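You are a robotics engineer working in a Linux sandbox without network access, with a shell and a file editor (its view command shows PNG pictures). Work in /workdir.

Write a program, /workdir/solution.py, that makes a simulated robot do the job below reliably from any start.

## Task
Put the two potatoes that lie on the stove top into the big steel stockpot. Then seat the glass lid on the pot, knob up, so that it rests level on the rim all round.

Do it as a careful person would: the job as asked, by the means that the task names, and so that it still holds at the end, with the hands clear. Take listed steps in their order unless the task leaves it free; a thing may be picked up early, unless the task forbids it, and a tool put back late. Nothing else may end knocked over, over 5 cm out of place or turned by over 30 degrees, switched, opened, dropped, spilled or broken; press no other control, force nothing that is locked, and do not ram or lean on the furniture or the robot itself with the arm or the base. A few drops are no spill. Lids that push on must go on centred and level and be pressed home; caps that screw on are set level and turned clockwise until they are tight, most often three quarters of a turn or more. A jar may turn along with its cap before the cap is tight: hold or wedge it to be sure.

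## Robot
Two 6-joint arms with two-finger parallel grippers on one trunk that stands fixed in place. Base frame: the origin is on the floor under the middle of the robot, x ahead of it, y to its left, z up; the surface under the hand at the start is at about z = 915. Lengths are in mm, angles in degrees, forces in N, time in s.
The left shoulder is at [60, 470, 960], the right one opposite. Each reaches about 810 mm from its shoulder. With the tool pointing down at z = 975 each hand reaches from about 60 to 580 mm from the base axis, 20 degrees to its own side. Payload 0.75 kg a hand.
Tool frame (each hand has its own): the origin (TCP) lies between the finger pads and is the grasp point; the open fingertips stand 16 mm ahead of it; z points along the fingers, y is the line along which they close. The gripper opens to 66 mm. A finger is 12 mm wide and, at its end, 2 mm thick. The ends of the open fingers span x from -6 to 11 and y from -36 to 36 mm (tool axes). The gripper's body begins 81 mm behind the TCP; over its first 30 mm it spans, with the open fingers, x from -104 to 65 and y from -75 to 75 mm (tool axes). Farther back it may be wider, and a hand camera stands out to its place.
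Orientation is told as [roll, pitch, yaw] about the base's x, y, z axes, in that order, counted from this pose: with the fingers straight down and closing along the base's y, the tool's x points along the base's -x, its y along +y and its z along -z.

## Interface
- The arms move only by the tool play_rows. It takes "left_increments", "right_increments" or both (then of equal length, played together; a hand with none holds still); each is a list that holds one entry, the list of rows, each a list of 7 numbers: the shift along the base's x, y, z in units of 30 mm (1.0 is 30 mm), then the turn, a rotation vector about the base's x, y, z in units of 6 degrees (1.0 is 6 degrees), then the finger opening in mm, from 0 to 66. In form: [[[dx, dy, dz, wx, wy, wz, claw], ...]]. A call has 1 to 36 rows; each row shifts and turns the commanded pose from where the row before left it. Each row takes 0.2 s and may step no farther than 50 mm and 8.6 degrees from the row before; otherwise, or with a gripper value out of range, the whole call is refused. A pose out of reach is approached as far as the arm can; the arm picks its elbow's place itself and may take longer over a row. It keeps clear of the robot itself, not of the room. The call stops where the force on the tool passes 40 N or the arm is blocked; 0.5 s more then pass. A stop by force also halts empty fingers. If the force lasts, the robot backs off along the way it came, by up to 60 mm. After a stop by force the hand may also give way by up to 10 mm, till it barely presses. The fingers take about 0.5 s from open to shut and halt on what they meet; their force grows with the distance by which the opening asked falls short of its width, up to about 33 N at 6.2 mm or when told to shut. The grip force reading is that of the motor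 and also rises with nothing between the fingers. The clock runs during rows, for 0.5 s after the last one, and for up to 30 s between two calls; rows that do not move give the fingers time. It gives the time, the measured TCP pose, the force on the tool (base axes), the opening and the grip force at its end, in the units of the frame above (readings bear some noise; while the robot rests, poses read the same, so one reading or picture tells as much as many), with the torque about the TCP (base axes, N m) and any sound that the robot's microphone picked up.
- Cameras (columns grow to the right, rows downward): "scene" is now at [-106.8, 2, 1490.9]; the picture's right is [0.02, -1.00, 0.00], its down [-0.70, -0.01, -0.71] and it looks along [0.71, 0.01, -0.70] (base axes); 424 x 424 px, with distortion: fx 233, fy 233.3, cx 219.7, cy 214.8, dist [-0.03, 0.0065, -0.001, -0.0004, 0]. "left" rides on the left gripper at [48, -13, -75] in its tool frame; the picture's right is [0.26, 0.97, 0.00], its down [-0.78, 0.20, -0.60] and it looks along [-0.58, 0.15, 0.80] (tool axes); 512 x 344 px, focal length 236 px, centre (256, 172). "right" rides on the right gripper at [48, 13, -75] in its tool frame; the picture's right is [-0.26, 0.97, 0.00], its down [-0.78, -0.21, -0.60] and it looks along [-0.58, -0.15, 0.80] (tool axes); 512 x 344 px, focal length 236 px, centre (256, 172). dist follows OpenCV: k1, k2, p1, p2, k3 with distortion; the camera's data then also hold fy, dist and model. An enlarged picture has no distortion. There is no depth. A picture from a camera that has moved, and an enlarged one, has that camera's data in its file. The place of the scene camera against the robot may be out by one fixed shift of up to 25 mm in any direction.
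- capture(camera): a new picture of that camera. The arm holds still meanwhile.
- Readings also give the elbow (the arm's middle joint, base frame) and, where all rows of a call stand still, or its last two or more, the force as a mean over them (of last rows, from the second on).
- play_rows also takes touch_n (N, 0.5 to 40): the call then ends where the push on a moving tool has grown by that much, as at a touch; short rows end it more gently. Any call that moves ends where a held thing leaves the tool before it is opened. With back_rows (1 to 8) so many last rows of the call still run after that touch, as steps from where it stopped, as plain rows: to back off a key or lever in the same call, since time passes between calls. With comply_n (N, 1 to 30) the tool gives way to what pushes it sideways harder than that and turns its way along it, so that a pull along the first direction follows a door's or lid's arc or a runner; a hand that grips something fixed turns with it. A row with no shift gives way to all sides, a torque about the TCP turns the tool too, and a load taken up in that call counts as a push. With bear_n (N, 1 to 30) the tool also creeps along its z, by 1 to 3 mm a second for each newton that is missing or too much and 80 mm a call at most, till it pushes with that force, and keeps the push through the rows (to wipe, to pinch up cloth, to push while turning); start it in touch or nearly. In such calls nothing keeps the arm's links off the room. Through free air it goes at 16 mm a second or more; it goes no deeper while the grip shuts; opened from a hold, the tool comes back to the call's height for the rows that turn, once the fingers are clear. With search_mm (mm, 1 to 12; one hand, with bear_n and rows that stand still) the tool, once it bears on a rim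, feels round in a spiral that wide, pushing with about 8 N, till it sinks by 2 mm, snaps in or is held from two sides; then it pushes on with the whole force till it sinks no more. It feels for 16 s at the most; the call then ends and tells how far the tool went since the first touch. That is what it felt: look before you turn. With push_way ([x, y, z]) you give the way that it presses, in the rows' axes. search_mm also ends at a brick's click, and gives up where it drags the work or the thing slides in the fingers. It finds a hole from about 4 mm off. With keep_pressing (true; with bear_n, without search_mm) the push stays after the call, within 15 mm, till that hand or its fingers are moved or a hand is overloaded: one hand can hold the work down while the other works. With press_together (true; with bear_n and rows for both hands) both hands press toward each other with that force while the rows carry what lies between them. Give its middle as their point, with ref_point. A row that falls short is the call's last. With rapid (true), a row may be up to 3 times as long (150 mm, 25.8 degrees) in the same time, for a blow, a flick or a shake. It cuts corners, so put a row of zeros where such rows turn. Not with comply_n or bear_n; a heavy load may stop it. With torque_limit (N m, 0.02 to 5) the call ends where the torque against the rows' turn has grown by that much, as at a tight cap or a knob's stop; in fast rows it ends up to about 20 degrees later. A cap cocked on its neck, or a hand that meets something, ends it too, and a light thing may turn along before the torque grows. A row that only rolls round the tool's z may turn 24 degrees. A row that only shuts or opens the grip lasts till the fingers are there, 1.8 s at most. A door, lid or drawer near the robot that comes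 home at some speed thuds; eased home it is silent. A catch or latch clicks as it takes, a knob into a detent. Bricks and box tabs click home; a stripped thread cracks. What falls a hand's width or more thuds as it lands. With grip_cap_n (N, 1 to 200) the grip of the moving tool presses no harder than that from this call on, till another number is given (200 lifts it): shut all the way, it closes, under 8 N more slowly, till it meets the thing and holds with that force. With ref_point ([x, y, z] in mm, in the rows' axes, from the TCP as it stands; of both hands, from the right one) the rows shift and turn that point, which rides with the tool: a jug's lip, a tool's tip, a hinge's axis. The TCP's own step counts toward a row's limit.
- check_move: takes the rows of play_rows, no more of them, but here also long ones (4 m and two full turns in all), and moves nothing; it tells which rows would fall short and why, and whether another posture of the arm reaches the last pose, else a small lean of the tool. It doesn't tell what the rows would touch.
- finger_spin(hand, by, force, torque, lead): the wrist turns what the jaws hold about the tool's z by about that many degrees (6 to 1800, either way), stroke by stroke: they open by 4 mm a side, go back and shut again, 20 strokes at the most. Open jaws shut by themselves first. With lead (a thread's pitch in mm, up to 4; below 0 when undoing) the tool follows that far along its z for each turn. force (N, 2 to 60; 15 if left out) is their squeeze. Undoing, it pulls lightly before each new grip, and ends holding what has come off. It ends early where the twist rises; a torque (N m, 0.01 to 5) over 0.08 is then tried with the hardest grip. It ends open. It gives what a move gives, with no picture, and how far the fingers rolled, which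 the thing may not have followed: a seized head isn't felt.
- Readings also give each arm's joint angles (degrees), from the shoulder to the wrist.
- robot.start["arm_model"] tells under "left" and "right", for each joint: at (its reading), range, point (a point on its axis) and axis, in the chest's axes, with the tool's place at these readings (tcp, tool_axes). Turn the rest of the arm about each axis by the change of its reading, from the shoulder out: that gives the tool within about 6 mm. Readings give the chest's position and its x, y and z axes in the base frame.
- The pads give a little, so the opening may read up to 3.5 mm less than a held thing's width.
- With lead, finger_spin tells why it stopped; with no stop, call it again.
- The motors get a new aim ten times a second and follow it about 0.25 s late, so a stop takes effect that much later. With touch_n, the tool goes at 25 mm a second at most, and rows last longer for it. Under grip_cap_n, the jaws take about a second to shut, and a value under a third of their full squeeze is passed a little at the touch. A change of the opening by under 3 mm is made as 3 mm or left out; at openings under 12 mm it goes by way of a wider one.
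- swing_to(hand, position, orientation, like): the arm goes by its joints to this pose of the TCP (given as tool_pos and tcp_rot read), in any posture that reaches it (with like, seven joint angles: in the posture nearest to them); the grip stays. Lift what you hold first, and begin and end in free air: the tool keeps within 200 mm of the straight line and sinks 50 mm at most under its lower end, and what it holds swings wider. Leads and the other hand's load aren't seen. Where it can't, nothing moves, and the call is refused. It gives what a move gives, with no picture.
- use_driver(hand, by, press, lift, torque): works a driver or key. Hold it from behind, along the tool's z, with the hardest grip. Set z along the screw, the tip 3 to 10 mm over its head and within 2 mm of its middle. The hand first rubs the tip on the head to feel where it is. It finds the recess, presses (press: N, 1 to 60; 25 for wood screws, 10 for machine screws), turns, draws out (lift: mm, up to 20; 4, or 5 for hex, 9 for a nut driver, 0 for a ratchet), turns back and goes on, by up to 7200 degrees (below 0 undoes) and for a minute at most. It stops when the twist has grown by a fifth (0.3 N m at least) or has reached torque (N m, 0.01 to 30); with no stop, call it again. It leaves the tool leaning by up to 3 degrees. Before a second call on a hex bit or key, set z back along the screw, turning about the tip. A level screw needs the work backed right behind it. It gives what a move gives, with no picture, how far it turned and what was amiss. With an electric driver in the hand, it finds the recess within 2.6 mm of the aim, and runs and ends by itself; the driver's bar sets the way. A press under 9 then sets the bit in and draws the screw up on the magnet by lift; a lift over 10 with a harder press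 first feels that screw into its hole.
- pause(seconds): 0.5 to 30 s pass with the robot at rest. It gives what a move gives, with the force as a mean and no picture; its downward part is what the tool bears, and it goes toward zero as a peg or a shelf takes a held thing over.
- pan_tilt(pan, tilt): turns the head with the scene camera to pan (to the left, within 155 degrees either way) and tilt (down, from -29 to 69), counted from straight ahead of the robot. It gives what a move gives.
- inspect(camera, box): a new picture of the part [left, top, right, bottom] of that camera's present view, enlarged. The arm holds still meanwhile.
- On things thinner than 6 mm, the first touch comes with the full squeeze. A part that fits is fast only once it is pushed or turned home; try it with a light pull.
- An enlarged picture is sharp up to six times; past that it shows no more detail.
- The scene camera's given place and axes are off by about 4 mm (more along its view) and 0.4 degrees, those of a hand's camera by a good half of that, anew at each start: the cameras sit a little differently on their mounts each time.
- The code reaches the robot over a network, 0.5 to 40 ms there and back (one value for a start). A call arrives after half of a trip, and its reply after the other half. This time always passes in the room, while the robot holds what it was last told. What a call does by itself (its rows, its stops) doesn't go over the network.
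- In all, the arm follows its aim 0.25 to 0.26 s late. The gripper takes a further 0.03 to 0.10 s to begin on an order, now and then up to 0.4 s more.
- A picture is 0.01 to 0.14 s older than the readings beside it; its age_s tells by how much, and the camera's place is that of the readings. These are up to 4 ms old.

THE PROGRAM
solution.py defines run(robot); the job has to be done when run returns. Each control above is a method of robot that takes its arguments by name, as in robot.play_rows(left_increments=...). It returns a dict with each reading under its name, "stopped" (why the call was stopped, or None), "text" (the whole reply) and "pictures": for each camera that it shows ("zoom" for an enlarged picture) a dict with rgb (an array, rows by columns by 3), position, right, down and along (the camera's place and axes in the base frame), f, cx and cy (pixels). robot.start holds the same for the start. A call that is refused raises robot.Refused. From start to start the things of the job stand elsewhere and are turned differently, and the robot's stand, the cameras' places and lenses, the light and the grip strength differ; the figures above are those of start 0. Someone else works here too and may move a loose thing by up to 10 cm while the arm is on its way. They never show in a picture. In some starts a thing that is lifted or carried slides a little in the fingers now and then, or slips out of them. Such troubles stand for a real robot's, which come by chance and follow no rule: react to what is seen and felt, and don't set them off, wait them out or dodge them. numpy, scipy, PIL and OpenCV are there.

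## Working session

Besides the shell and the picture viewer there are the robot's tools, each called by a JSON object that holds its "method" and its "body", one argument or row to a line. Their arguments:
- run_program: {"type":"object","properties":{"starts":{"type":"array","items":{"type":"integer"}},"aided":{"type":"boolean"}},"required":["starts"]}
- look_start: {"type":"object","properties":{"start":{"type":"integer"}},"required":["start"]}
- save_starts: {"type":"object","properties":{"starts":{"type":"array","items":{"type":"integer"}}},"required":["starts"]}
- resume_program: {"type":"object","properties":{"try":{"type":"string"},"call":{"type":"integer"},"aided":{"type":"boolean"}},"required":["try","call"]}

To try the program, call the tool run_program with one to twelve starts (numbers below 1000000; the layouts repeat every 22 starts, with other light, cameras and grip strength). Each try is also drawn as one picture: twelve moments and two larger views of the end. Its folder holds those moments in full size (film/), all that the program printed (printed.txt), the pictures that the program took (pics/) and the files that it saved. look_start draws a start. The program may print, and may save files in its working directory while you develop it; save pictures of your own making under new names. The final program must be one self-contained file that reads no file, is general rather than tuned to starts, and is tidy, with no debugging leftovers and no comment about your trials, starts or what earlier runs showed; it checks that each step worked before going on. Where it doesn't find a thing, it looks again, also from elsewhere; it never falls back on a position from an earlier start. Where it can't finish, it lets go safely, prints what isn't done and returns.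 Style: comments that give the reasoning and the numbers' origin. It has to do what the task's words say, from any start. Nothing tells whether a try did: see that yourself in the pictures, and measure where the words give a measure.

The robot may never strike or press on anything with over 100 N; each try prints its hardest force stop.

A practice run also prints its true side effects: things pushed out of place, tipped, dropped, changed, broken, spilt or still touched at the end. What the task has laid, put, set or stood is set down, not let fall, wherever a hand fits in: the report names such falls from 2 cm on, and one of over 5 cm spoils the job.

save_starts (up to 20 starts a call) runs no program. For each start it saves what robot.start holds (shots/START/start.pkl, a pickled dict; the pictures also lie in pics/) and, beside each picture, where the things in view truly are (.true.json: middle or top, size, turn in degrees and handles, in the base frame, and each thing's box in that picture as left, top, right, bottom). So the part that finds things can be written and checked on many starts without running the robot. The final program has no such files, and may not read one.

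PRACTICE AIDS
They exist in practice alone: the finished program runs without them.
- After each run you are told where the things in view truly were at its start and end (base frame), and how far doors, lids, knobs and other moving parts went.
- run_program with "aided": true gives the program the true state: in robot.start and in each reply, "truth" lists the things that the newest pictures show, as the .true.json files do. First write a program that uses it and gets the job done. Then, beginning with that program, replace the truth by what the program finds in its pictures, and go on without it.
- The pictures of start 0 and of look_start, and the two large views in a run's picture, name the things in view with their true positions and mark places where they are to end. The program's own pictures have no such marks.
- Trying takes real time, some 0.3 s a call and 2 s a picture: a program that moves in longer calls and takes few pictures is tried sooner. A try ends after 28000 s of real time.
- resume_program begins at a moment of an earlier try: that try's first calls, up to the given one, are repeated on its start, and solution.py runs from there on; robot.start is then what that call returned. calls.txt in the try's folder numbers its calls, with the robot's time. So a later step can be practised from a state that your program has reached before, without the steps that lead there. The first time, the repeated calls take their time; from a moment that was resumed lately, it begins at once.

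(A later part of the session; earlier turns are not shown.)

```bash
cd /workdir && cat src/e_task.py
```

```text
# ------------------------------------------------------------------- the job
# How far off-centre the lid may lie: as aimed for, and at the most. It is 8 mm wider
# than the opening all round, and its place is measured to 2 mm.
SEATED, COVERING = 3.0, 5.5
# Openings that tell a good grip: a potato is 53 to 58 mm wide, the knob's disc 41, and
# the pads give by up to 3.5 mm.
POTATO_GRIP, KNOB_GRIP = (44, 63), (33, 46)
ATTEMPTS = 14               # grasps for each step: things may slip or be moved several times


class Unfinished(Exception):
    """The job can't be carried further."""


def nearest(things, point):
    return min(things, key=lambda thing: flat_distance(thing.centre, point), default=None)


def lookout(hand, point, short, lean=24):
    """A pose so many mm short of the point, from where the hand camera sees it. For reach
    the tool leans outward; where so much lean won't do, it stays farther back."""
    pose = np.r_[point - short * heading(azimuth(hand, point)), 0, 0, 0]
    pose[2] = CARRY_Z + 15
    while span_of(hand, pose) > REACH - 10:
        if pose[3] < lean:
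            pose[3] += 2
        else:
            pose[:3] -= 5 * heading(azimuth(hand, pose))
    return pose


class Job:
    def __init__(self, robot):
        self.robot = robot
        self.arms = {hand: Arm(robot, hand) for hand in ("right", "left")}
        self.shift = np.zeros(3)    # what the head camera's given place is out by
        self.pot = None
        self.pot_marks = None       # the pot's outline below the rim, as the head sees it
        self.inside = []            # potatoes in the pot
        self.outside = []           # potatoes on the stove
        self.way_back = None        # poses over and at the place of what is held
        self.to_do = ["put the potatoes into the pot", "seat the lid"]

    # Looking ------------------------------------------------------------------
    def head(self):
        return View(self.robot.start["pictures"]["scene"], self.shift)

    def zoom(self, point, half):
        """An enlarged head picture of so many mm round the point."""
        head = self.head()
        extent = np.array(head.rgb.shape[1::-1])
        size = extent * min(2 * half / head.grain(point) / extent[0], 1)
        corner = np.clip(head.project(point) - size / 2, 0, extent - size)
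        box = [int(value) for value in (*corner, *(corner + size))]
        return View(self.robot.inspect(camera="scene", box=box)["pictures"]["zoom"], self.shift)

    def views(self):
        """Ever new views of the stove: by the head, then by the hands, which first look
        where the pot hides the stove from the head."""
        middle = np.array([500.0, -20.0, POTATO_Z])
        yield self.zoom(middle, 520)
        hidden = middle if self.pot is None else self.pot.centre + 170 * heading(0.0)
        for hand, point in (("right", hidden), ("left", hidden), ("right", middle + [40, -300, 0]),
                            ("left", middle + [40, 280, 0]), ("right", middle - [130, 120, 0])):
            arm = self.arms[hand]
            arm.reach(lookout(hand, point, 130), 15, step=30)
            view = arm.look()
            arm.park()
            yield view
        yield self.zoom(middle, 700)

    def align(self, error):
        """Shift the head camera, and all that it has found, to agree with a hand."""
        shift = error * [1, 1, 0]
        self.shift += shift
        for thing in (self.pot, *self.inside, *self.outside):
            thing.centre = thing.centre + shift

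    def move_pot(self, centre, yaw):
        """Take note of where the pot is; what is in it has gone along."""
        for potato in self.inside:
            potato.centre = potato.centre + centre - self.pot.centre
        self.pot = Pot(centre, yaw)

    def find_pot(self):
        for view in self.views():
            for guess in likely_places(view, ring(103.3, 0.0), RIM, 3):
                view = self.zoom(guess - 30 * UP, 180)
                pot, score = fit_pot(view, guess)
                if score < 0.45:
                    continue
                # The pot's known height tells how much too high or low the camera is given.
                rise = (RIM - pot.centre[2]) * UP if self.pot is None else 0.0
                self.shift += rise
                view.eye += rise
                guess = view.on_level(view.project(pot.centre + rise), RIM)
                centre, _ = fit_level(view, pot_outline(view.eye - guess, pot.yaw), guess, 6)
                self.move_pot(centre, pot.yaw)
                self.pot_marks = snapped(view, body_outline(view.eye - centre, pot.yaw), centre)
                return
        raise Unfinished("the pot isn't to be seen")

    def follow_pot(self):
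        """Note the pot's place anew, in case it has been pushed; its sides and handles show
        past the hand and the lid. False if they aren't found."""
        for within, least in ((15, 0.36), (120, 0.45)):
            view = self.zoom(self.pot.centre - 20 * UP, 165 + within)
            place, score = fit_level(view, self.pot_marks, self.pot.centre, within)
            if score > least:
                self.move_pot(place, self.pot.yaw)
                return True
        return False

    def find_potatoes(self):
        """Note the potatoes that lie on the stove."""
        places = stove_places(POTATO_Z, 6.0)
        places = places[np.linalg.norm((places - self.pot.centre)[:, :2], axis=1) > POT_R + 15]
        for view in self.views():
            self.outside = [potato for potato in potatoes_in(view, places[view.shows(places)], 0.5)
                            if not self.seen_through_rim(view, potato.centre)]
            if self.outside:
                return
        raise Unfinished("no other potato is to be seen")

    def seen_through_rim(self, view, point):
        return flat_distance(view.on_level(view.project(point), RIM), self.pot.centre) < POT_R - 10

    def look_into_pot(self, steeply):
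        """The potatoes on the pot's floor, as the right hand sees them. The near wall hides
        up to half of the floor, unless the hand is rolled round to look steeply down."""
        arm = self.arms["right"]
        pose = lookout(arm.hand, self.pot.centre, 110)
        if steeply:
            pose = lookout(arm.hand, self.pot.centre, 60, lean=60)
            pose[5] = -140
        arm.reach(pose, 8)
        floor = np.r_[self.pot.centre[:2], POT_FLOOR + POTATO[2]]
        return potatoes_in(arm.look(), disc(floor, POT_INNER_R - 15, 5.0), 0.45)

    def find_lid(self):
        """The middle of the lid's underside, on the pot or on the stove."""
        lid = fit_lid(self.zoom(self.pot.centre, 210), self.pot.centre, 100)
        if lid is not None:
            return fit_level(self.zoom(lid, 150), lid_outline(self.head().eye - lid), lid, 6)[0]
        for view in self.views():
            for guess in likely_places(view, lid_outline(view.eye - [480, 100, TOP]), TOP, 4):
                lid = fit_lid(self.zoom(guess, 160), guess, 35)
                if lid is not None:
                    return lid
        raise Unfinished("the lid isn't to be seen")

    # The potatoes -------------------------------------------------------------
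    def fill_pot(self):
        """Carry one potato after the other until two lie in the pot, finding all anew each time."""
        for _ in range(ATTEMPTS):
            self.find_pot()
            self.find_potatoes()
            arm, potato = self.choose_potato()
            by_rim = False      # has it slipped out where it may have fallen into the pot?
            try:
                load = self.take_potato(arm, potato)
                if load is not None:
                    self.lay_in_pot(arm, load)
            except Slipped:
                by_rim = flat_distance(arm.point, self.pot.centre) < POT_R + 40
                arm.release()
            if arm is not self.arms["right"]:
                arm.park()
            self.count_potatoes(len(self.inside) + by_rim)
            self.arms["right"].park()
            if len(self.inside) >= 2:
                return
        raise Unfinished("a potato won't be carried")

    def count_potatoes(self, expected):
        """Check what lies in the pot. A potato that was laid on its floor can't have left
        it; its place is best known from where it was let go, unless it has rolled on."""
        seen = []
        for steeply in (False, True):
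            if len(seen) < expected:
                seen = self.look_into_pot(steeply)[:expected]
        rolled = any(all(flat_distance(potato.centre, known.centre) > 32 for known in self.inside)
                     for potato in seen)
        if len(seen) > len(self.inside) or (rolled and len(seen) == len(self.inside)):
            self.inside = seen

    def choose_potato(self):
        for arm in self.arms.values():
            for potato in sorted(self.outside, key=lambda p: flat_distance(p.centre, SHOULDER[arm.hand])):
                if self.plan_pick(arm, potato, potato):
                    return arm, potato
        raise Unfinished("a potato lies where no hand gets at it")

    def plan_pick(self, arm, potato, seen):
        return plan_pick(arm.hand, seen, self.pot, [other for other in self.outside if other is not potato])

    def take_potato(self, arm, potato):
        """Pick the potato up. Gives its skin in tool axes, or None if it has to be sought anew."""
        over, grasp = self.plan_pick(arm, potato, potato)
        arm.reach(over, 5)

        def sight(view, near, radius, least=0.5, close=True):
            return nearest(potatoes_in(view, disc(near.centre, radius, 5.0), least, close), near.centre)

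        # Head and hand look at the same moment: their difference is then the head's
        # error, even if someone has pushed the potato meanwhile. For that, the head must
        # see all of it.
        by_head = sight(self.zoom(potato.centre, 130), potato, 30, least=0.8, close=False)
        if by_head is not None:
            potato.centre = by_head.centre
        seen = sight(arm.look(), potato, 45)
        if seen is None or flat_distance(seen.centre, potato.centre) > 50:
            return None
        if by_head is not None:
            self.align(seen.centre - potato.centre)
        plan = self.plan_pick(arm, potato, seen)
        if plan is None:
            return None
        over, grasp = plan
        arm.reach(over, 5)

        # The fingers open only 4 mm a side wider than the potato, so the aim is
        # corrected on the way down, and again with the fingertips just over it.
        shares, drift = [0.5, 0.24, 0.0], np.zeros(3)
        for _ in range(6):
            share = shares[0]
            aim = grasp + share * (over - grasp)
            arm.reach(aim, 2, step=15 if share else 8, tries=4)
            before, seen = seen, sight(arm.look(), seen, 20)
            if seen is None or flat_distance(seen.centre, before.centre) > 22:
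                break
            error = seen.centre - before.centre
            if by_head is not None and share:
                drift += error      # the arm's, unless the potato turns out to be on the move
            grasp = shifted(arm.hand, grasp, error)
            over = shifted(arm.hand, over, error * [1, 1, 0])
            if share == 0.5 or (share and np.linalg.norm(error[:2]) < 3.5):
                shares.pop(0)
            elif not share and np.linalg.norm(aim[:3] - arm.point) < 7:
                if arm.grip(*POTATO_GRIP):
                    self.way_back = over, grasp
                    self.align(drift)
                    middle = (seen.centre - arm.point) @ arm.axes * [1, 0, 1]   # the fingers centre it
                    load = middle + seen.skin() @ arm.axes
                    arm.reach(over, 6, step=15)
                    return load
                break
        arm.release()
        arm.reach(over, 10, step=15)
        return None

    def lay_in_pot(self, arm, load):
        """Lower the held potato to the pot's floor and let it go there."""
        hand, nudge, shunned, plan = arm.hand, np.zeros(3), list(self.inside), None
        for attempt in range(6):
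            planned = self.pot.centre
            pot = Pot(planned + nudge, self.pot.yaw)
            better = plan_drop(hand, load, pot, shunned)
            plan = better or plan
            if plan is None:
                break
            high, low = plan
            arm.reach(high, 2.5, step=18)
            if not self.follow_pot():
                arm.park()
                self.find_pot()
            if flat_distance(self.pot.centre, planned) > 5:
                plan = None
                continue

            # The way ends a little under the floor, so that the potato meets it.
            end = low - np.r_[(placed(hand, low, load)[:, 2].min() - POT_FLOOR + 12) * UP, 0, 0, 0]
            way = [low + share * (high - low) for share in (0.75, 0.5, 0.25, 0.0)]
            if not any(arm.lower(pose, within=12) for pose in way):
                arm.lower(end)
            held = placed(hand, arm.pose, load)
            # The arm reads its height some 8 mm amiss; a last resort allows for a short roll.
            laid = held[:, 2].min() - POT_FLOOR < (14 if better and attempt < 4 else 26)
            if laid:
                arm.release()
                self.inside.append(Potato.lying(held))
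            elif self.inside and held[:, 2].min() < POT_FLOOR + 2 * POTATO[2] + 8:
                # It has met the other potato, which so reaches farther this way than thought.
                other = self.inside[0]
                shunned.append(Potato((other.centre + Potato.lying(held).centre) / 2, other.yaw))
            else:
                # It has met the rim, most likely where it was to pass nearest.
                points = np.vstack([arm_points(hand, arm.pose), held])
                touch = points[np.argmin(pot_gap(points, pot, hollow=True))]
                nudge += 10 * unit((pot.centre - touch) * [1, 1, 0])
            for pose in (*way[::-1], high):
                if pose[2] > arm.point[2] + 10:
                    arm.reach(pose, 5, step=14, tries=2)
            if laid:
                return
        self.put_back(arm)

    def put_back(self, arm):
        """Set what the hand holds down at the end of the way back."""
        over, place = self.way_back
        arm.reach(shifted(arm.hand, arm.pose, max(over[2] - arm.point[2], 0) * UP), 8, step=15)
        arm.reach(over, 8)
        arm.reach(place + np.r_[15 * UP, 0, 0, 0], 4, step=15)
        arm.lower(place - np.r_[8 * UP, 0, 0, 0])
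        arm.release()
        arm.reach(backed_off(arm.hand, place, 60), 8, step=12)

    # The lid ------------------------------------------------------------------
    def seat_lid(self):
        """Set the lid on until, with the hands away, it shows level and centred on the rim.
        The pot is often beyond the hand that reaches the lid; the other then finishes."""
        finisher = None     # the arms' errors differ, so the hand that began to centre it goes on
        for attempt in range(ATTEMPTS):
            allowed = SEATED if attempt < ATTEMPTS / 2 else COVERING
            lid = self.find_lid()
            if lid[2] == TOP or not self.follow_pot():
                self.find_pot()
            if lid[2] == RIM and flat_distance(lid, self.pot.centre) <= allowed:
                return
            plan = plan_lid(lid, self.pot, finisher)
            if plan is None:
                raise Unfinished("the lid lies where no hand gets at it")
            hand, lean, short = plan
            arm, finisher = self.arms[hand], None if short else hand
            try:
                if self.take_lid(arm, lid, lean):
                    self.set_lid(arm, lean, lid[2])
            except Slipped:
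                arm.release()
            arm.park()
        raise Unfinished("the lid won't stay in the middle of the rim")

    def take_lid(self, arm, lid, lean):
        """Grip the knob. False if the lid has to be sought anew."""
        knob = lid + KNOB_UP * UP

        def pose(back):
            return backed_off(arm.hand, np.r_[knob, lean, 0, 0], back + 2)

        above = pose(KNOB_AHEAD)
        above[2] = max(above[2], CARRY_Z)
        arm.reach(above, 15, step=28)
        # How far from the knob to look, how widely to seek it, and the miss that will do to grip.
        for back, within, miss in ((KNOB_AHEAD, 45, 0), (40, 16, 0), (0, 10, 3), (0, 6, 4), (0, 6, 6)):
            arm.reach(pose(back), 2, step=12, tries=4)
            if back == KNOB_AHEAD:
                lid, score = fit_level(self.zoom(lid, 160), LID_EDGE, lid, 10)
                if score < 0.3:
                    break
            seen, score = fit_knob(arm.look(), knob, within)
            if score < 0.55:
                break
            knob = seen
            if np.linalg.norm(pose(0)[:3] - arm.point) < miss:
                if arm.grip(*KNOB_GRIP):
                    self.align(knob - lid)
                    return True
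                arm.release()
                break
        arm.reach(pose(KNOB_AHEAD), 8, step=14)
        return False

    def set_lid(self, arm, lean, level):
        """Carry the gripped lid from that level to the pot, as far as this hand reaches."""
        hand, pose = arm.hand, np.r_[arm.point, lean, 0, 0]
        over_lid = pose[2] - level
        rest, error = RIM + over_lid, np.zeros(3)      # where the TCP is when the lid rests
        self.way_back = np.r_[pose[:2], rest + LID_LIFT, pose[3:]], pose.copy()
        if level == TOP:
            # Its edge may lie under a handle, so it is drawn away before it is raised.
            pose[2] += 20
            arm.reach(pose, 6, step=10)
            away = unit((pose[:3] - self.pot.centre) * [1, 1, 0])
            while pot_gap(np.r_[pose[:2], HANDLE_Z], self.pot, False) < LID_R + 20:
                pose[:3] += 5 * away
            arm.reach(pose, 6, step=10)
            self.way_back[0][:2] = pose[:2]

        for attempt in range(7):
            goal = lid_goal(hand, lean, self.pot)
            short = flat_distance(goal, self.pot.centre)
            if short > STABLE:
                return self.relay_lid(arm, lean, over_lid)
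            if flat_distance(goal + error, arm.point) > 15:
                for point in (arm.point, goal + error):
                    arm.reach(np.r_[point[:2], rest + LID_LIFT, lean, 0, 0], 8, step=15, tries=10)
            pose[:2] = (goal + error)[:2]
            planned = self.pot.centre
            if not self.follow_pot():
                arm.reach(self.way_back[0], 8, step=15)
                self.find_pot()
            if flat_distance(self.pot.centre, planned) > 2:
                continue

            # Resting on the rim, the lid is level and at a known height, so that one
            # picture tells its place, however it may have slid in the fingers.
            pose[2] = rest + 9
            arm.reach(pose, 3 if short else 1.5, step=8)
            if not arm.lower(pose - np.r_[18 * UP, 0, 0, 0], step=6):
                rest -= 8
                continue
            rest = arm.point[2]
            view = self.zoom(goal, 165)
            lid, score = fit_level(view, band_outline(view.eye - goal), goal, 35)
            if score > 0.3:
                miss, off = flat_distance(lid, goal), flat_distance(lid, self.pot.centre)
                if off < STABLE + 4 and (miss < (12 if short else 2) or attempt >= 4):
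                    arm.release()
                    arm.reach(backed_off(hand, np.r_[arm.point, lean, 0, 0], 70), 8, step=10, tries=3)
                    return
                error = (arm.point - lid) * [1, 1, 0]
            pose[:3] = arm.point + 9 * UP
            arm.move(pose, 8)
        self.put_back(arm)

    def relay_lid(self, arm, lean, over_lid):
        """Set the lid down on the stove where a new grip can bring it onto the pot."""
        def suits(place):
            if strain(arm.hand, grip_poses(place, lean, (0, RIM + LID_LIFT - TOP))).max() > 0:
                return False
            plan = plan_lid(place, self.pot)
            return plan is not None and plan[2] <= STABLE - 4

        spot = free_spot(arm.point, LID_R, self.pot, suits)
        if spot is None:
            raise Unfinished("no hand reaches the pot with the lid")
        self.way_back = (np.r_[spot[:2], RIM + LID_LIFT + over_lid, lean, 0, 0],
                         np.r_[spot + over_lid * UP, lean, 0, 0])
        self.put_back(arm)

    # The whole ----------------------------------------------------------------
    def do(self):
        for arm in self.arms.values():
            arm.swing_aside()
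        for step in (self.fill_pot, self.seat_lid):
            step()
            self.to_do.pop(0)

    def let_go(self):
        """Set down whatever is held and take the hands away."""
        for arm in self.arms.values():
            try:
                if arm.held is not None:
                    self.put_back(arm)
            except Slipped:
                arm.release()
            arm.park()


def run(robot):
    job = Job(robot)
    try:
        job.do()
    except (Unfinished, robot.Refused) as reason:
        print(f"Not done: {' and '.join(job.to_do)} ({reason}).")
        job.let_go()
```

```bash
cd /workdir && cat src/d_motion.py
```

```text
# -------------------------------------------------------------------- motion
PARK = {"left": np.array([250.0, 430.0, 1170.0, 0, 0, 0]),
        "right": np.array([250.0, -400.0, 1170.0, 0, 0, 0])}


def friction_lead(hand, points):
    """By how much each joint's command must lead for it to slide, [toward smaller,
    toward larger] angles, as measured in free air. The shoulder's friction grows with
    the weight it lifts, so with the hand's distance: 3 degrees, or 35 mm, at full reach."""
    radius = np.linalg.norm(points[..., :2] - SHOULDER[hand][:2], axis=-1)
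    lead = np.tile([[-0.1, 0.0, -0.9, 0.0, -0.2, 0.0], [0.1, 0.0, 0.2, 0.0, 0.3, 0.0]], (len(points), 1, 1))
    lead[:, 0, 1] = -0.005 * np.maximum(radius - 120, 0)
    return lead


class Slipped(Exception):
    """The held thing has left the fingers."""


class Arm:
    """One arm. Its joints stick until their command leads them by a degree or so, so
    each is told its wanted angle plus that lead, which is learnt anew at every move."""

    def __init__(self, robot, hand):
        self.robot, self.hand = robot, hand
        self.reading = robot.start
        self.claw = OPEN
        self.held = None        # the opening at which it gripped what it holds
        self.aim_at(self.slack())

    def aim_at(self, joints):
        """Take note of a command that was set by other means than rows."""
        self.aim = joints
        self.learnt = np.zeros((2, 6))

    def slack(self):
        """The command under which the arm neither presses nor lifts: the middle of the
        joints' friction. A stop leaves the command there too."""
        return joints_of(self.hand, self.pose) + friction_lead(self.hand, self.point[None])[0].mean(axis=0)

    @property
    def point(self):
        return np.array(self.reading[f"{self.hand}_tool_pos"])

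    @property
    def axes(self):
        return euler("xyz", *self.reading[f"{self.hand}_tcp_rot"]) @ TOOL_DOWN

    @property
    def pose(self):
        return pose_of(self.hand, self.point, self.axes)

    @property
    def joints(self):
        angles = np.delete(self.reading[f"{self.hand}_joint angles"], 2)
        return angles * ([-1, 1, 1, -1, 1, -1] if self.hand == "left" else 1)

    @property
    def opening(self):
        return self.reading[f"{self.hand}_opening"]

    def look(self):
        return View(self.robot.capture(camera=self.hand)["pictures"][self.hand])

    def swing_aside(self):
        """Swing out of the head camera's way. The command is then known exactly."""
        pose = PARK[self.hand]
        angles = Rotation.from_matrix(tool_axes(self.hand, pose) @ TOOL_DOWN).as_euler("xyz", degrees=True)
        self.reading = self.robot.swing_to(hand=self.hand, position=pose[:3].tolist(),
                                           orientation=angles.tolist(),
                                           like=self.reading[f"{self.hand}_joint angles"])
        self.aim_at(self.slack() if self.reading["stopped"] else joints_of(self.hand, pose))

    def play(self, aims):
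        """Command these joint angles, one set a row. False if the robot stopped."""
        points, axes = tool_at(self.hand, np.vstack([self.aim, aims]))
        turns = Rotation.from_matrix(axes[1:] @ np.swapaxes(axes[:-1], 1, 2)).as_rotvec(degrees=True)
        rows = []
        for shift, twist in zip(np.diff(points, axis=0), turns):
            parts = int(max(np.linalg.norm(shift) / 45, np.linalg.norm(twist) / 8)) + 1
            rows += [[*(shift / 30 / parts).tolist(), *(twist / 6 / parts).tolist(), self.claw]] * parts
        for first in range(0, len(rows), 36):
            self.reading = self.robot.play_rows(**{f"{self.hand}_increments": [rows[first:first + 36]]})
            if self.reading["stopped"]:
                break
        if self.reading["stopped"]:
            self.aim_at(self.slack())
        else:
            self.aim = aims[-1]
        if self.held is not None and self.opening < self.held / 3:
            self.held = None
            raise Slipped
        return not self.reading["stopped"]

    def move(self, pose, step=22.0):
        """Go to the pose once, setting off and arriving gently. step: mean mm a row."""
        start, before = self.pose, self.joints
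        change = pose - start
        swing = abs(azimuth(self.hand, pose) - azimuth(self.hand, start)) + np.linalg.norm(change[3:])
        count = int(np.ceil(max(np.linalg.norm(change[:3]) / step, swing / 4.0, 1)))
        ease = (1 - np.cos(np.pi * np.arange(1, count + 1) / count)) / 2
        path = start + ease[:, None] * change
        wanted, friction = joints_of(self.hand, path), friction_lead(self.hand, path[:, :3])

        each = np.arange(6)
        aim, at, way = self.aim.copy(), before.copy(), np.full(6, -1)
        aims = []
        for angles, lead in zip(wanted, friction):
            going = np.abs(angles - at) > 0.09      # less is within the readings' grain
            way[going] = (angles > at)[going]
            at[going] = angles[going]
            aim = np.where(going, angles + (lead + self.learnt)[way, each], aim)
            aims.append(aim)
        if not self.play(np.array(aims)):
            return False

        # A joint that is still stuck gets a little more than it misses.
        asked = way >= 0
        stuck = np.abs(self.joints - before) < 0.12
        learnt = self.aim - self.joints - friction[-1, way, each] + 0.1 * stuck * (2 * way - 1)
        self.learnt[way[asked], each[asked]] = np.clip(learnt, -3, 3)[asked]
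        return True

    def reach(self, pose, within=2.0, step=22.0, tries=6):
        """Move until the TCP reads within so many mm of the pose; False if it doesn't."""
        for _ in range(tries):
            if self.move(pose, step) and np.linalg.norm(pose[:3] - self.point) <= within:
                return True
        return False

    def lower(self, pose, within=3.0, step=10.0):
        """Go down to within so many mm of the pose. True if something holds the hand up;
        it then stops pressing."""
        learnt = self.learnt.copy()
        for _ in range(6):
            height, finished = self.point[2], self.move(pose, step)
            if self.point[2] - pose[2] < within:
                return False
            if finished and height - self.point[2] < 1.5:
                break
        self.learnt = learnt
        self.play(self.slack()[None])
        return True

    def grip(self, least, most):
        """Shut the fingers. True if they hold something of a width in that range."""
        self.claw = SHUT
        self.play(np.array([self.aim] * 3))
        if least <= self.opening <= most:
            self.held = self.opening
        return self.held is not None

    def release(self):
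        self.claw, self.held = OPEN, None
        self.play(np.array([self.aim] * 2))

    def park(self):
        """Rise clear of the things, then go out of the head camera's way."""
        pose = self.pose
        if pose[2] < CARRY_Z + 10:
            pose[2] = CARRY_Z + 20
            while span_of(self.hand, pose) > REACH:
                pose[:3] -= 5 * heading(azimuth(self.hand, pose))
            self.reach(pose, 15)
        self.reach(PARK[self.hand], 25, step=30)
```

```bash
cd /workdir && cat src/a_geometry.py src/c_plan.py
```

```text
"""Put two potatoes into the stockpot and seat the glass lid on it.

The head camera finds the things and later judges the lid against the pot, since
both then lie in one picture and the camera's own error cancels. The hand cameras
guide each grasp, since they see the thing against the fingers and the arm's
error cancels. Lengths are in mm, angles in degrees, places in the base frame.
"""
from dataclasses import dataclass
from itertools import product

import cv2
import numpy as np
from scipy import ndimage
from scipy.spatial.transform import Rotation

# ---------------------------------------------------------------- the things
# Their measured sizes. Where they stand and how they are turned comes from the pictures.
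TOP = 915.0                 # stove top
POT_R, POT_INNER_R = 105.0, 101.0
RIM = TOP + 125.0
POT_FLOOR = TOP + 4.0
HANDLE_R, HANDLE_Z, HANDLE_HALF = 145.0, TOP + 113.5, 42.0
LID_R = 109.0               # flat underneath: nothing centres it but the hand
KNOB_UP = 43.0              # middle of the knob's disc over the lid's underside
KNOB_R = 20.0
POTATO = np.array([42.0, 28.3, 25.5])       # half length, width and height
POTATO_Z = TOP + 24.0

# ----------------------------------------------------------------- the robot
UP = np.array([0.0, 0.0, 1.0])
SHOULDER = {"left": np.array([60.0, 470.0, 960.0]), "right": np.array([60.0, -470.0, 960.0])}
UPPER_ARM, FOREARM, HAND = np.array([60.0, 0.0, 300.0]), 300.0, 200.0   # from the arm model
UPPER_LENGTH = np.linalg.norm(UPPER_ARM)
# The wrist stays 20 mm short of the straight arm's 606: beyond that, the joints'
# friction alone reads as nearly the 40 N at which the robot stops.
EASY_REACH, REACH, FULL_REACH = 550.0, 586.0, 597.0
TOOL_DOWN = np.diag([-1.0, 1.0, -1.0])
HAND_TO_TOOL = np.array([[0.0, 0.0, 1.0], [0.0, 1.0, 0.0], [-1.0, 0.0, 0.0]])
OPEN, SHUT = 66.0, 0.0


def unit(v):
    return v / np.linalg.norm(v, axis=-1, keepdims=True)


def heading(degrees):
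    a = np.radians(degrees)
    return np.stack([np.cos(a), np.sin(a), np.zeros_like(a)], axis=-1)


def turn(rotvec):
    return Rotation.from_rotvec(rotvec, degrees=True).as_matrix()


def flat_distance(a, b):
    return float(np.hypot(a[0] - b[0], a[1] - b[1]))


# A pose is [x, y, z, out, side, roll]: the TCP, then the tool's lean from straight
# down (outward and sideways) and its roll, all counted from the upright plane through
# shoulder and TCP. Blending such poses never winds the wrist the long way round.
def azimuth(hand, point):
    d = np.asarray(point)[..., :2] - SHOULDER[hand][:2]
    return np.degrees(np.arctan2(d[..., 1], d[..., 0]))


def tool_axes(hand, pose):
    """The tool's axes as columns, for one pose or many."""
    pose = np.asarray(pose, float)
    lean = np.stack([pose[..., 4], -pose[..., 3], 0 * pose[..., 3]], axis=-1)
    return (turn(azimuth(hand, pose)[..., None] * UP) @ turn(lean)
            @ turn(pose[..., 5:6] * UP) @ TOOL_DOWN)


def pose_of(hand, point, axes):
    own = turn(-azimuth(hand, point)[..., None] * UP) @ axes @ TOOL_DOWN
    pivot = np.cross(UP, own[..., 2])
    sine = np.linalg.norm(pivot, axis=-1, keepdims=True)
    lean = pivot * np.degrees(np.arctan2(sine, own[..., 2:, 2])) / np.maximum(sine, 1e-9)
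    rest = turn(-lean) @ own
    roll = np.degrees(np.arctan2(rest[..., 1:2, 0], rest[..., :1, 0]))
    return np.concatenate([point, -lean[..., 1:2], lean[..., :1], roll], axis=-1)


def shifted(hand, pose, shift):
    """The pose moved without turning the tool."""
    return pose_of(hand, pose[:3] + shift, tool_axes(hand, pose))


def wrist_of(hand, poses):
    return np.asarray(poses)[..., :3] - HAND * tool_axes(hand, poses)[..., 2]


def span_of(hand, poses):
    return np.linalg.norm(wrist_of(hand, poses) - SHOULDER[hand], axis=-1)


def euler(order, *angles):
    return Rotation.from_euler(order, np.stack(angles, axis=-1), degrees=True).as_matrix()


def joints_of(hand, poses):
    """Waist, shoulder, elbow, forearm roll, wrist bend and tool spin for the poses,
    elbow up, with the signs of the right arm's readings."""
    wrist, span = wrist_of(hand, poses), span_of(hand, poses)
    rise = np.arcsin((wrist[..., 2] - SHOULDER[hand][2]) / span)

    def corner(side, opposite):
        return np.arccos(np.clip((side ** 2 + span ** 2 - opposite ** 2) / (2 * side * span), -1, 1))

    waist = azimuth(hand, wrist)
    shoulder = np.degrees(np.arctan2(UPPER_ARM[2], UPPER_ARM[0]) - rise - corner(UPPER_LENGTH, FOREARM))
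    dip = np.degrees(corner(FOREARM, UPPER_LENGTH) - rise)
    rest = np.swapaxes(euler("ZY", waist, dip), -1, -2) @ tool_axes(hand, poses) @ HAND_TO_TOOL.T
    # Of the wrist's two solutions, the one with the forearm rolled by under 90 degrees.
    sign = np.where(rest[..., 2, 0] > 0, -1.0, 1.0)
    roll = np.arctan2(sign * rest[..., 1, 0], -sign * rest[..., 2, 0])
    bend = sign * np.arccos(np.clip(rest[..., 0, 0], -1, 1))
    spin = np.arctan2(sign * rest[..., 0, 1], sign * rest[..., 0, 2])
    return np.stack([waist, shoulder, 90 + dip - shoulder, *np.degrees([roll, bend, spin])], axis=-1)


def tool_at(hand, joints):
    """The TCP and the tool's axes at these joint angles."""
    waist, shoulder, elbow, roll, bend, spin = np.moveaxis(joints, -1, 0)
    forearm = euler("ZY", waist, shoulder + elbow - 90)
    axes = forearm @ euler("XYX", roll, bend, spin) @ HAND_TO_TOOL
    point = SHOULDER[hand] + euler("ZY", waist, shoulder) @ UPPER_ARM + FOREARM * forearm[..., 0]
    return point + HAND * axes[..., 2], axes


def strain(hand, poses, reach=REACH):
    """0 for poses that the arm takes at ease, else how far (mm or degrees) they are
    beyond that. A nearly straight wrist is avoided, as the forearm would spin there."""
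    joints = joints_of(hand, poses)
    bend, spin = joints[..., 4], joints[..., 5]
    return np.maximum.reduce([span_of(hand, poses) - reach, 7 - bend, bend - 120,
                              np.abs(spin) - 155, 0 * bend])


def hull_points(hand):
    """Points on the open gripper's outside in tool axes, taken from its outline in
    pictures and from the spans given for it."""
    points = []

    def slab(xs, ys, zs):
        points.extend((x, y, z) for x in xs for y in ys for z in zs)

    for z, low, high, y in ((16, -6, 11, 36), (0, -11, 15, 42), (-20, -19, 21, 51),
                            (-33, -24, 25, 57), (-47, -29, 29, 62), (-62, -25, 25, 62)):
        slab((low, high), (-y, y), (z,))                            # fingers
    slab((-22, 22), (-75, -38, 0, 38, 75), (-79, -91, -102))        # rail
    side = 1 if hand == "right" else -1
    slab((55,), (4 * side, 29 * side), (-73, -97))                  # hand camera
    slab((65,), (4 * side, 29 * side), (-85,))
    for x, z in ((-103, -96), (-114, -120), (-65, -112), (-76, -141)):
        slab((x,), (-22, 22), (z,))                                 # bracket opposite
    for z, r in ((-120, 30), (-145, 42), (-175, 36), (-200, 36), (-230, 30)):
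        points.extend(r * heading(np.arange(0.0, 360, 45)) + z * UP)    # wrist
    return np.array(points, float)


HULL = {hand: hull_points(hand) for hand in SHOULDER}


def placed(hand, poses, points):
    """Points given in tool axes, for each of the poses, in the base frame."""
    poses = np.asarray(poses, float)
    return poses[..., None, :3] + points @ np.swapaxes(tool_axes(hand, poses), -1, -2)


# ------------------------------------------------------------------ planning
@dataclass
class Pot:
    centre: np.ndarray      # of the rim
    yaw: float              # of the line through both handles


@dataclass
class Potato:
    centre: np.ndarray
    yaw: float              # of the long axis
    score: float = 1.0      # how well its picture fitted

    @classmethod
    def lying(cls, skin):
        """The potato with this skin, once it has settled on the pot's floor."""
        middle = skin.mean(axis=0)[:2]
        x, y = np.linalg.svd(skin[:, :2] - middle)[2][0]
        return cls(np.r_[middle, POT_FLOOR + POTATO[2]], np.degrees(np.arctan2(y, x)))

    def axes(self):
        return turn(self.yaw * UP)

    def skin(self):
        """Points on its surface, from its centre."""
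        ways = np.array([w for w in np.ndindex(3, 3, 3) if w != (1, 1, 1)]) - 1.0
        return (unit(ways) * POTATO) @ self.axes().T


def box_gap(*beyond):
    """Distance from a box, given by how far a point lies beyond each pair of its faces."""
    beyond = np.array(beyond)
    return np.linalg.norm(np.maximum(beyond, 0), axis=0) + np.minimum(beyond.max(axis=0), 0)


def pot_gap(points, pot, hollow):
    d = (points - pot.centre) @ turn(pot.yaw * UP)
    r = np.hypot(d[..., 0], d[..., 1])
    if hollow:              # all round the opening counts as solid, the handles with it
        return box_gap(POT_INNER_R - r, d[..., 2])
    handles = box_gap(np.abs(d[..., 0]) - HANDLE_R, np.abs(d[..., 1]) - HANDLE_HALF,
                      np.abs(points[..., 2] - HANDLE_Z) - 8)
    return np.minimum(box_gap(r - POT_R, d[..., 2]), handles)


def potato_gap(points, potato):
    d = (points - potato.centre) @ potato.axes()
    size = np.linalg.norm(d / POTATO, axis=-1) + 1e-9
    return np.linalg.norm(d, axis=-1) * (1 - 1 / size)


def arm_points(hand, poses):
    """The gripper's hull and the underside of the forearm (30 mm thick from its axis)."""
    wrist, joints = wrist_of(hand, poses), joints_of(hand, poses)
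    forearm = euler("ZY", joints[..., 0], joints[..., 1] + joints[..., 2] - 90)[..., 0]
    along = np.arange(40.0, 201, 40)[:, None]
    under = wrist[..., None, :] - along * forearm[..., None, :] - 30 * UP
    return np.concatenate([placed(hand, poses, HULL[hand]), under], axis=-2)


def crowding(gap, wanted):
    """Cost of a gap: nothing from the wanted one on, rising ever faster below it."""
    return np.maximum(wanted - gap, 0) ** 2 / wanted


CARRY_Z = RIM + 70.0        # TCP height at which a held potato clears the rim by over 25 mm
LID_LIFT = 30.0             # of the carried lid over the rim; the arm may sag by 15 mm
STABLE = 80.0               # the lid lies firm on the rim while its middle is 20 mm inside it
KNOB_AHEAD = 85.0           # from there the knob is in view, and out of the fingers' way


def plan_pick(hand, potato, pot, others):
    """The grasp across the potato's width with most room round it: (pose over it, grasp
    pose), or None. The tool leans as far as reach and the neighbours ask: gladly along
    the potato (pitch), less so across it (bank), which lowers one finger, or askew."""
    flip, skew, pitch, bank, slant, stretch = lattice(
        (0, 180), (-15, 0, 15), range(-50, 51, 5), range(-20, 21, 5), (1.0, 0.5), (0, 20)).T
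    axes = euler("ZXY", potato.yaw + flip + skew, bank, pitch) @ TOOL_DOWN
    back = axes[..., 2] / axes[:, 2:, 2]        # back along the fingers, per mm of height
    # The pads reach about 12 mm past the potato's middle, unless that would bring a
    # fingertip within 5 mm of the stove.
    points = potato.centre - 4 * axes[..., 2]
    lowest = points[:, 2:] + (axes[:, 2] @ HULL[hand][:12].T).min(axis=1, keepdims=True)
    points += np.maximum(potato.centre[2] - (POTATO_Z - TOP) + 5 - lowest, 0) * back
    grasps = pose_of(hand, points, axes)
    overs = pose_of(hand, points + (UP + slant[:, None] * (back - UP)) * (CARRY_Z - points[:, 2:]), axes)
    overs[:, 3] += stretch                      # high up, only a greater lean may reach
    paths = grasps[:, None] + np.linspace(0, 1, 8)[:, None] * (overs - grasps)[:, None]
    beyond = strain(hand, paths.reshape(-1, 6)).reshape(len(paths), -1).max(axis=1)
    cost = (0.004 * pitch ** 2 + 0.03 * bank ** 2 + 0.12 * skew ** 2 + 0.0003 * grasps[:, 5] ** 2
            + (slant < 1) + 0.2 * stretch + 30 * beyond)
    best, least = None, np.inf
    for i in np.argsort(cost):
        if cost[i] < least and beyond[i] < 3 and abs(overs[i, 5] - grasps[i, 5]) < 90:
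            body = arm_points(hand, paths[i])
            # A potato only rolls when brushed, so the hand may come closer to it than to the pot.
            gap = min([pot_gap(body, pot, hollow=False).min(),
                       *(potato_gap(body, other).min() + 12 for other in others)])
            if gap > 3 and cost[i] + 1.5 * crowding(gap, 35) < least:
                best, least = (overs[i], grasps[i]), cost[i] + 1.5 * crowding(gap, 35)
    return best


def plan_drop(hand, load, pot, inside):
    """The way into the pot: (pose over the rim, pose that lays the potato down), or None.
    load: the held potato's skin in tool axes. inside: potatoes that lie there already.
    The first potato goes to one side, to leave room for the second."""
    steps = np.linspace(0, 1, 9)[:, None]
    out = heading(azimuth(hand, pot.centre))
    across = np.cross(UP, out)

    def build(v):
        low = np.column_stack([pot.centre + v[:, :1] * out + v[:, 1:2] * across, v[:, 2:5]])
        sole = (load @ np.swapaxes(tool_axes(hand, low), -1, -2))[..., 2].min(axis=-1)
        low[:, 2] = POT_FLOOR - sole + np.abs(v[:, 5])
        high = low.copy()
        high[:, :2] += (v[:, 6:7] * out + v[:, 7:8] * across)[:, :2]
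        high[:, 2] = RIM + 25 - sole
        high[:, 3] += v[:, 8]
        return high, low

    def judge(v):
        high, low = build(v)
        flat = (low[:, None] + steps * (high - low)[:, None]).reshape(-1, 6)
        body, held = arm_points(hand, flat), placed(hand, flat, load)
        # Once under the rim, the potato can only brush the wall, so it needs less room.
        spare = np.tile(np.interp(steps[:, 0], [0, 0.5], [18, 8]), len(v))
        gap = np.minimum(pot_gap(body, pot, True).min(axis=-1), pot_gap(held, pot, True).min(axis=-1) + spare)
        gap = gap.reshape(len(v), -1).min(axis=1)
        beyond = strain(hand, flat, FULL_REACH).reshape(len(v), -1).max(axis=1)
        stretch = np.maximum(span_of(hand, flat) - REACH, 0).reshape(len(v), -1).max(axis=1)
        end = placed(hand, low, np.vstack([load, HULL[hand][:20]]))
        # How far the potato's middle sinks once it is let go: kept well under 2 cm.
        middle = end[:, :len(load)].mean(axis=1)
        fall = middle[:, 2] - POT_FLOOR - POTATO[2]
        cost = (3 * crowding(gap, 22) + 30 * beyond + 0.8 * stretch + 0.15 * fall + 2 * np.maximum(fall - 13, 0)
                + 0.001 * v[:, 2] ** 2 + 0.002 * v[:, 3] ** 2 + 0.0003 * v[:, 4] ** 2
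                + 0.0005 * (v[:, 6] ** 2 + v[:, 7] ** 2) + 0.002 * v[:, 8] ** 2
                + crowding(end[:, len(load):, 2].min(axis=1) - POT_FLOOR, 6))
        for potato in inside:
            cost += 0.6 * crowding(potato_gap(end, potato).min(axis=1), 15)
            cost += crowding(np.linalg.norm((middle - potato.centre)[:, :2], axis=1), 78)
        if not inside:
            cost += 0.9 * crowding(np.abs(v[:, 1]), 60)
        return cost, gap, beyond

    # Cross-entropy search: draw many ways, then draw again round the best of them.
    rng = np.random.default_rng(0)
    results = []
    for side in (-35.0, 0.0, 35.0):
        mean = np.array([15, side, 20, side / 3, 0, 4, 0, 0, 0])
        spread = np.array([30, 20, 15, 10, 40, 4, 25, 15, 8.0])
        for _ in range(18):
            draws = mean + spread * rng.standard_normal((120, 9))
            draws[0] = mean
            elite = draws[np.argsort(judge(draws)[0])[:16]]
            mean, spread = elite.mean(axis=0), 0.4 * spread + 0.65 * elite.std(axis=0)
        results.append(elite[0])
    results = np.array(results)
    cost, gap, beyond = judge(results)
    best = np.argmin(cost)
    if beyond[best] > 3 or gap[best] < -8:      # so slight a touch only ends the way early
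        return None
    high, low = build(results)
    return high[best], low[best]


def grip_poses(places, lean, rises):
    """Poses that hold the knob of a lid whose underside is so far above the places."""
    knobs = places + (KNOB_UP + np.reshape(rises, (-1, 1))) * UP
    return np.column_stack([knobs, np.tile([lean, 0, 0], (len(knobs), 1))])


def backed_off(hand, pose, distance):
    return shifted(hand, pose, -distance * tool_axes(hand, pose)[:, 2])


def lid_goal(hand, lean, pot):
    """The place nearest to the middle of the rim to which this hand can bring the lid.
    The hand farther from the pot stretches no more than it must: the other can finish."""
    shorts = np.arange(0.0, 300, 2)
    places = pot.centre - shorts[:, None] * heading(azimuth(hand, pot.centre))
    poses = grip_poses(places, lean, LID_LIFT)
    nearer = hand == min(SHOULDER, key=lambda name: flat_distance(SHOULDER[name], pot.centre))
    reach = np.where(nearer | (shorts >= STABLE - 8), REACH + 4, REACH - 12)
    return places[np.argmax(strain(hand, poses, reach) <= 0)]


def plan_lid(lid, pot, favoured=None):
    """How to take the lid to bring it nearest to its seat: (hand, lean, mm that it stays
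    short), or None. The more the tool leans outward, the farther it reaches; the lid
    then keeps that lean. The hand camera clears the lid by 24 mm at 60 degrees and by
    10 mm at 68, so the last degrees are used only where reach asks for them. The favoured
    hand is chosen if it reaches the seat at all."""
    options = []
    for hand, lean in product(SHOULDER, np.arange(24.0, 69, 2)):
        way = grip_poses(lid, lean, np.linspace(0, RIM + LID_LIFT - lid[2], 4))
        way = np.vstack([way, backed_off(hand, way[0], KNOB_AHEAD)])
        if strain(hand, way).max() > 0 or pot_gap(arm_points(hand, way), pot, hollow=False).min() < 8:
            continue
        goal = lid_goal(hand, lean, pot)
        short = flat_distance(goal, pot.centre)
        stretch = max(span_of(hand, grip_poses(goal, lean, 0))[0] - EASY_REACH, 0)
        cost = 2 * short + 0.3 * stretch + 0.02 * lean + 1.2 * max(lean - 60, 0)
        cost -= 100 * (hand == favoured and short == 0)
        # A lid that must be set down on the way is best taken steeply, to fit anywhere.
        options.append((cost if short <= STABLE else 1000 + lean, hand, lean, short))
    return min(options)[1:] if options else None


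def free_spot(near, radius, pot, suits):
    """The place on the stove nearest to near that suits and leaves a thing of that
    radius clear of the pot, or None. The ranges hold for any stand of the robot."""
    places = lattice(np.arange(370.0, 640, 20), np.arange(-280.0, 200, 20), [TOP])
    places = places[pot_gap(places + (HANDLE_Z - TOP) * UP, pot, False) > radius + 20]
    places = places[np.argsort(np.linalg.norm(places - near, axis=1))]
    return next((place for place in places if suits(place)), None)
```

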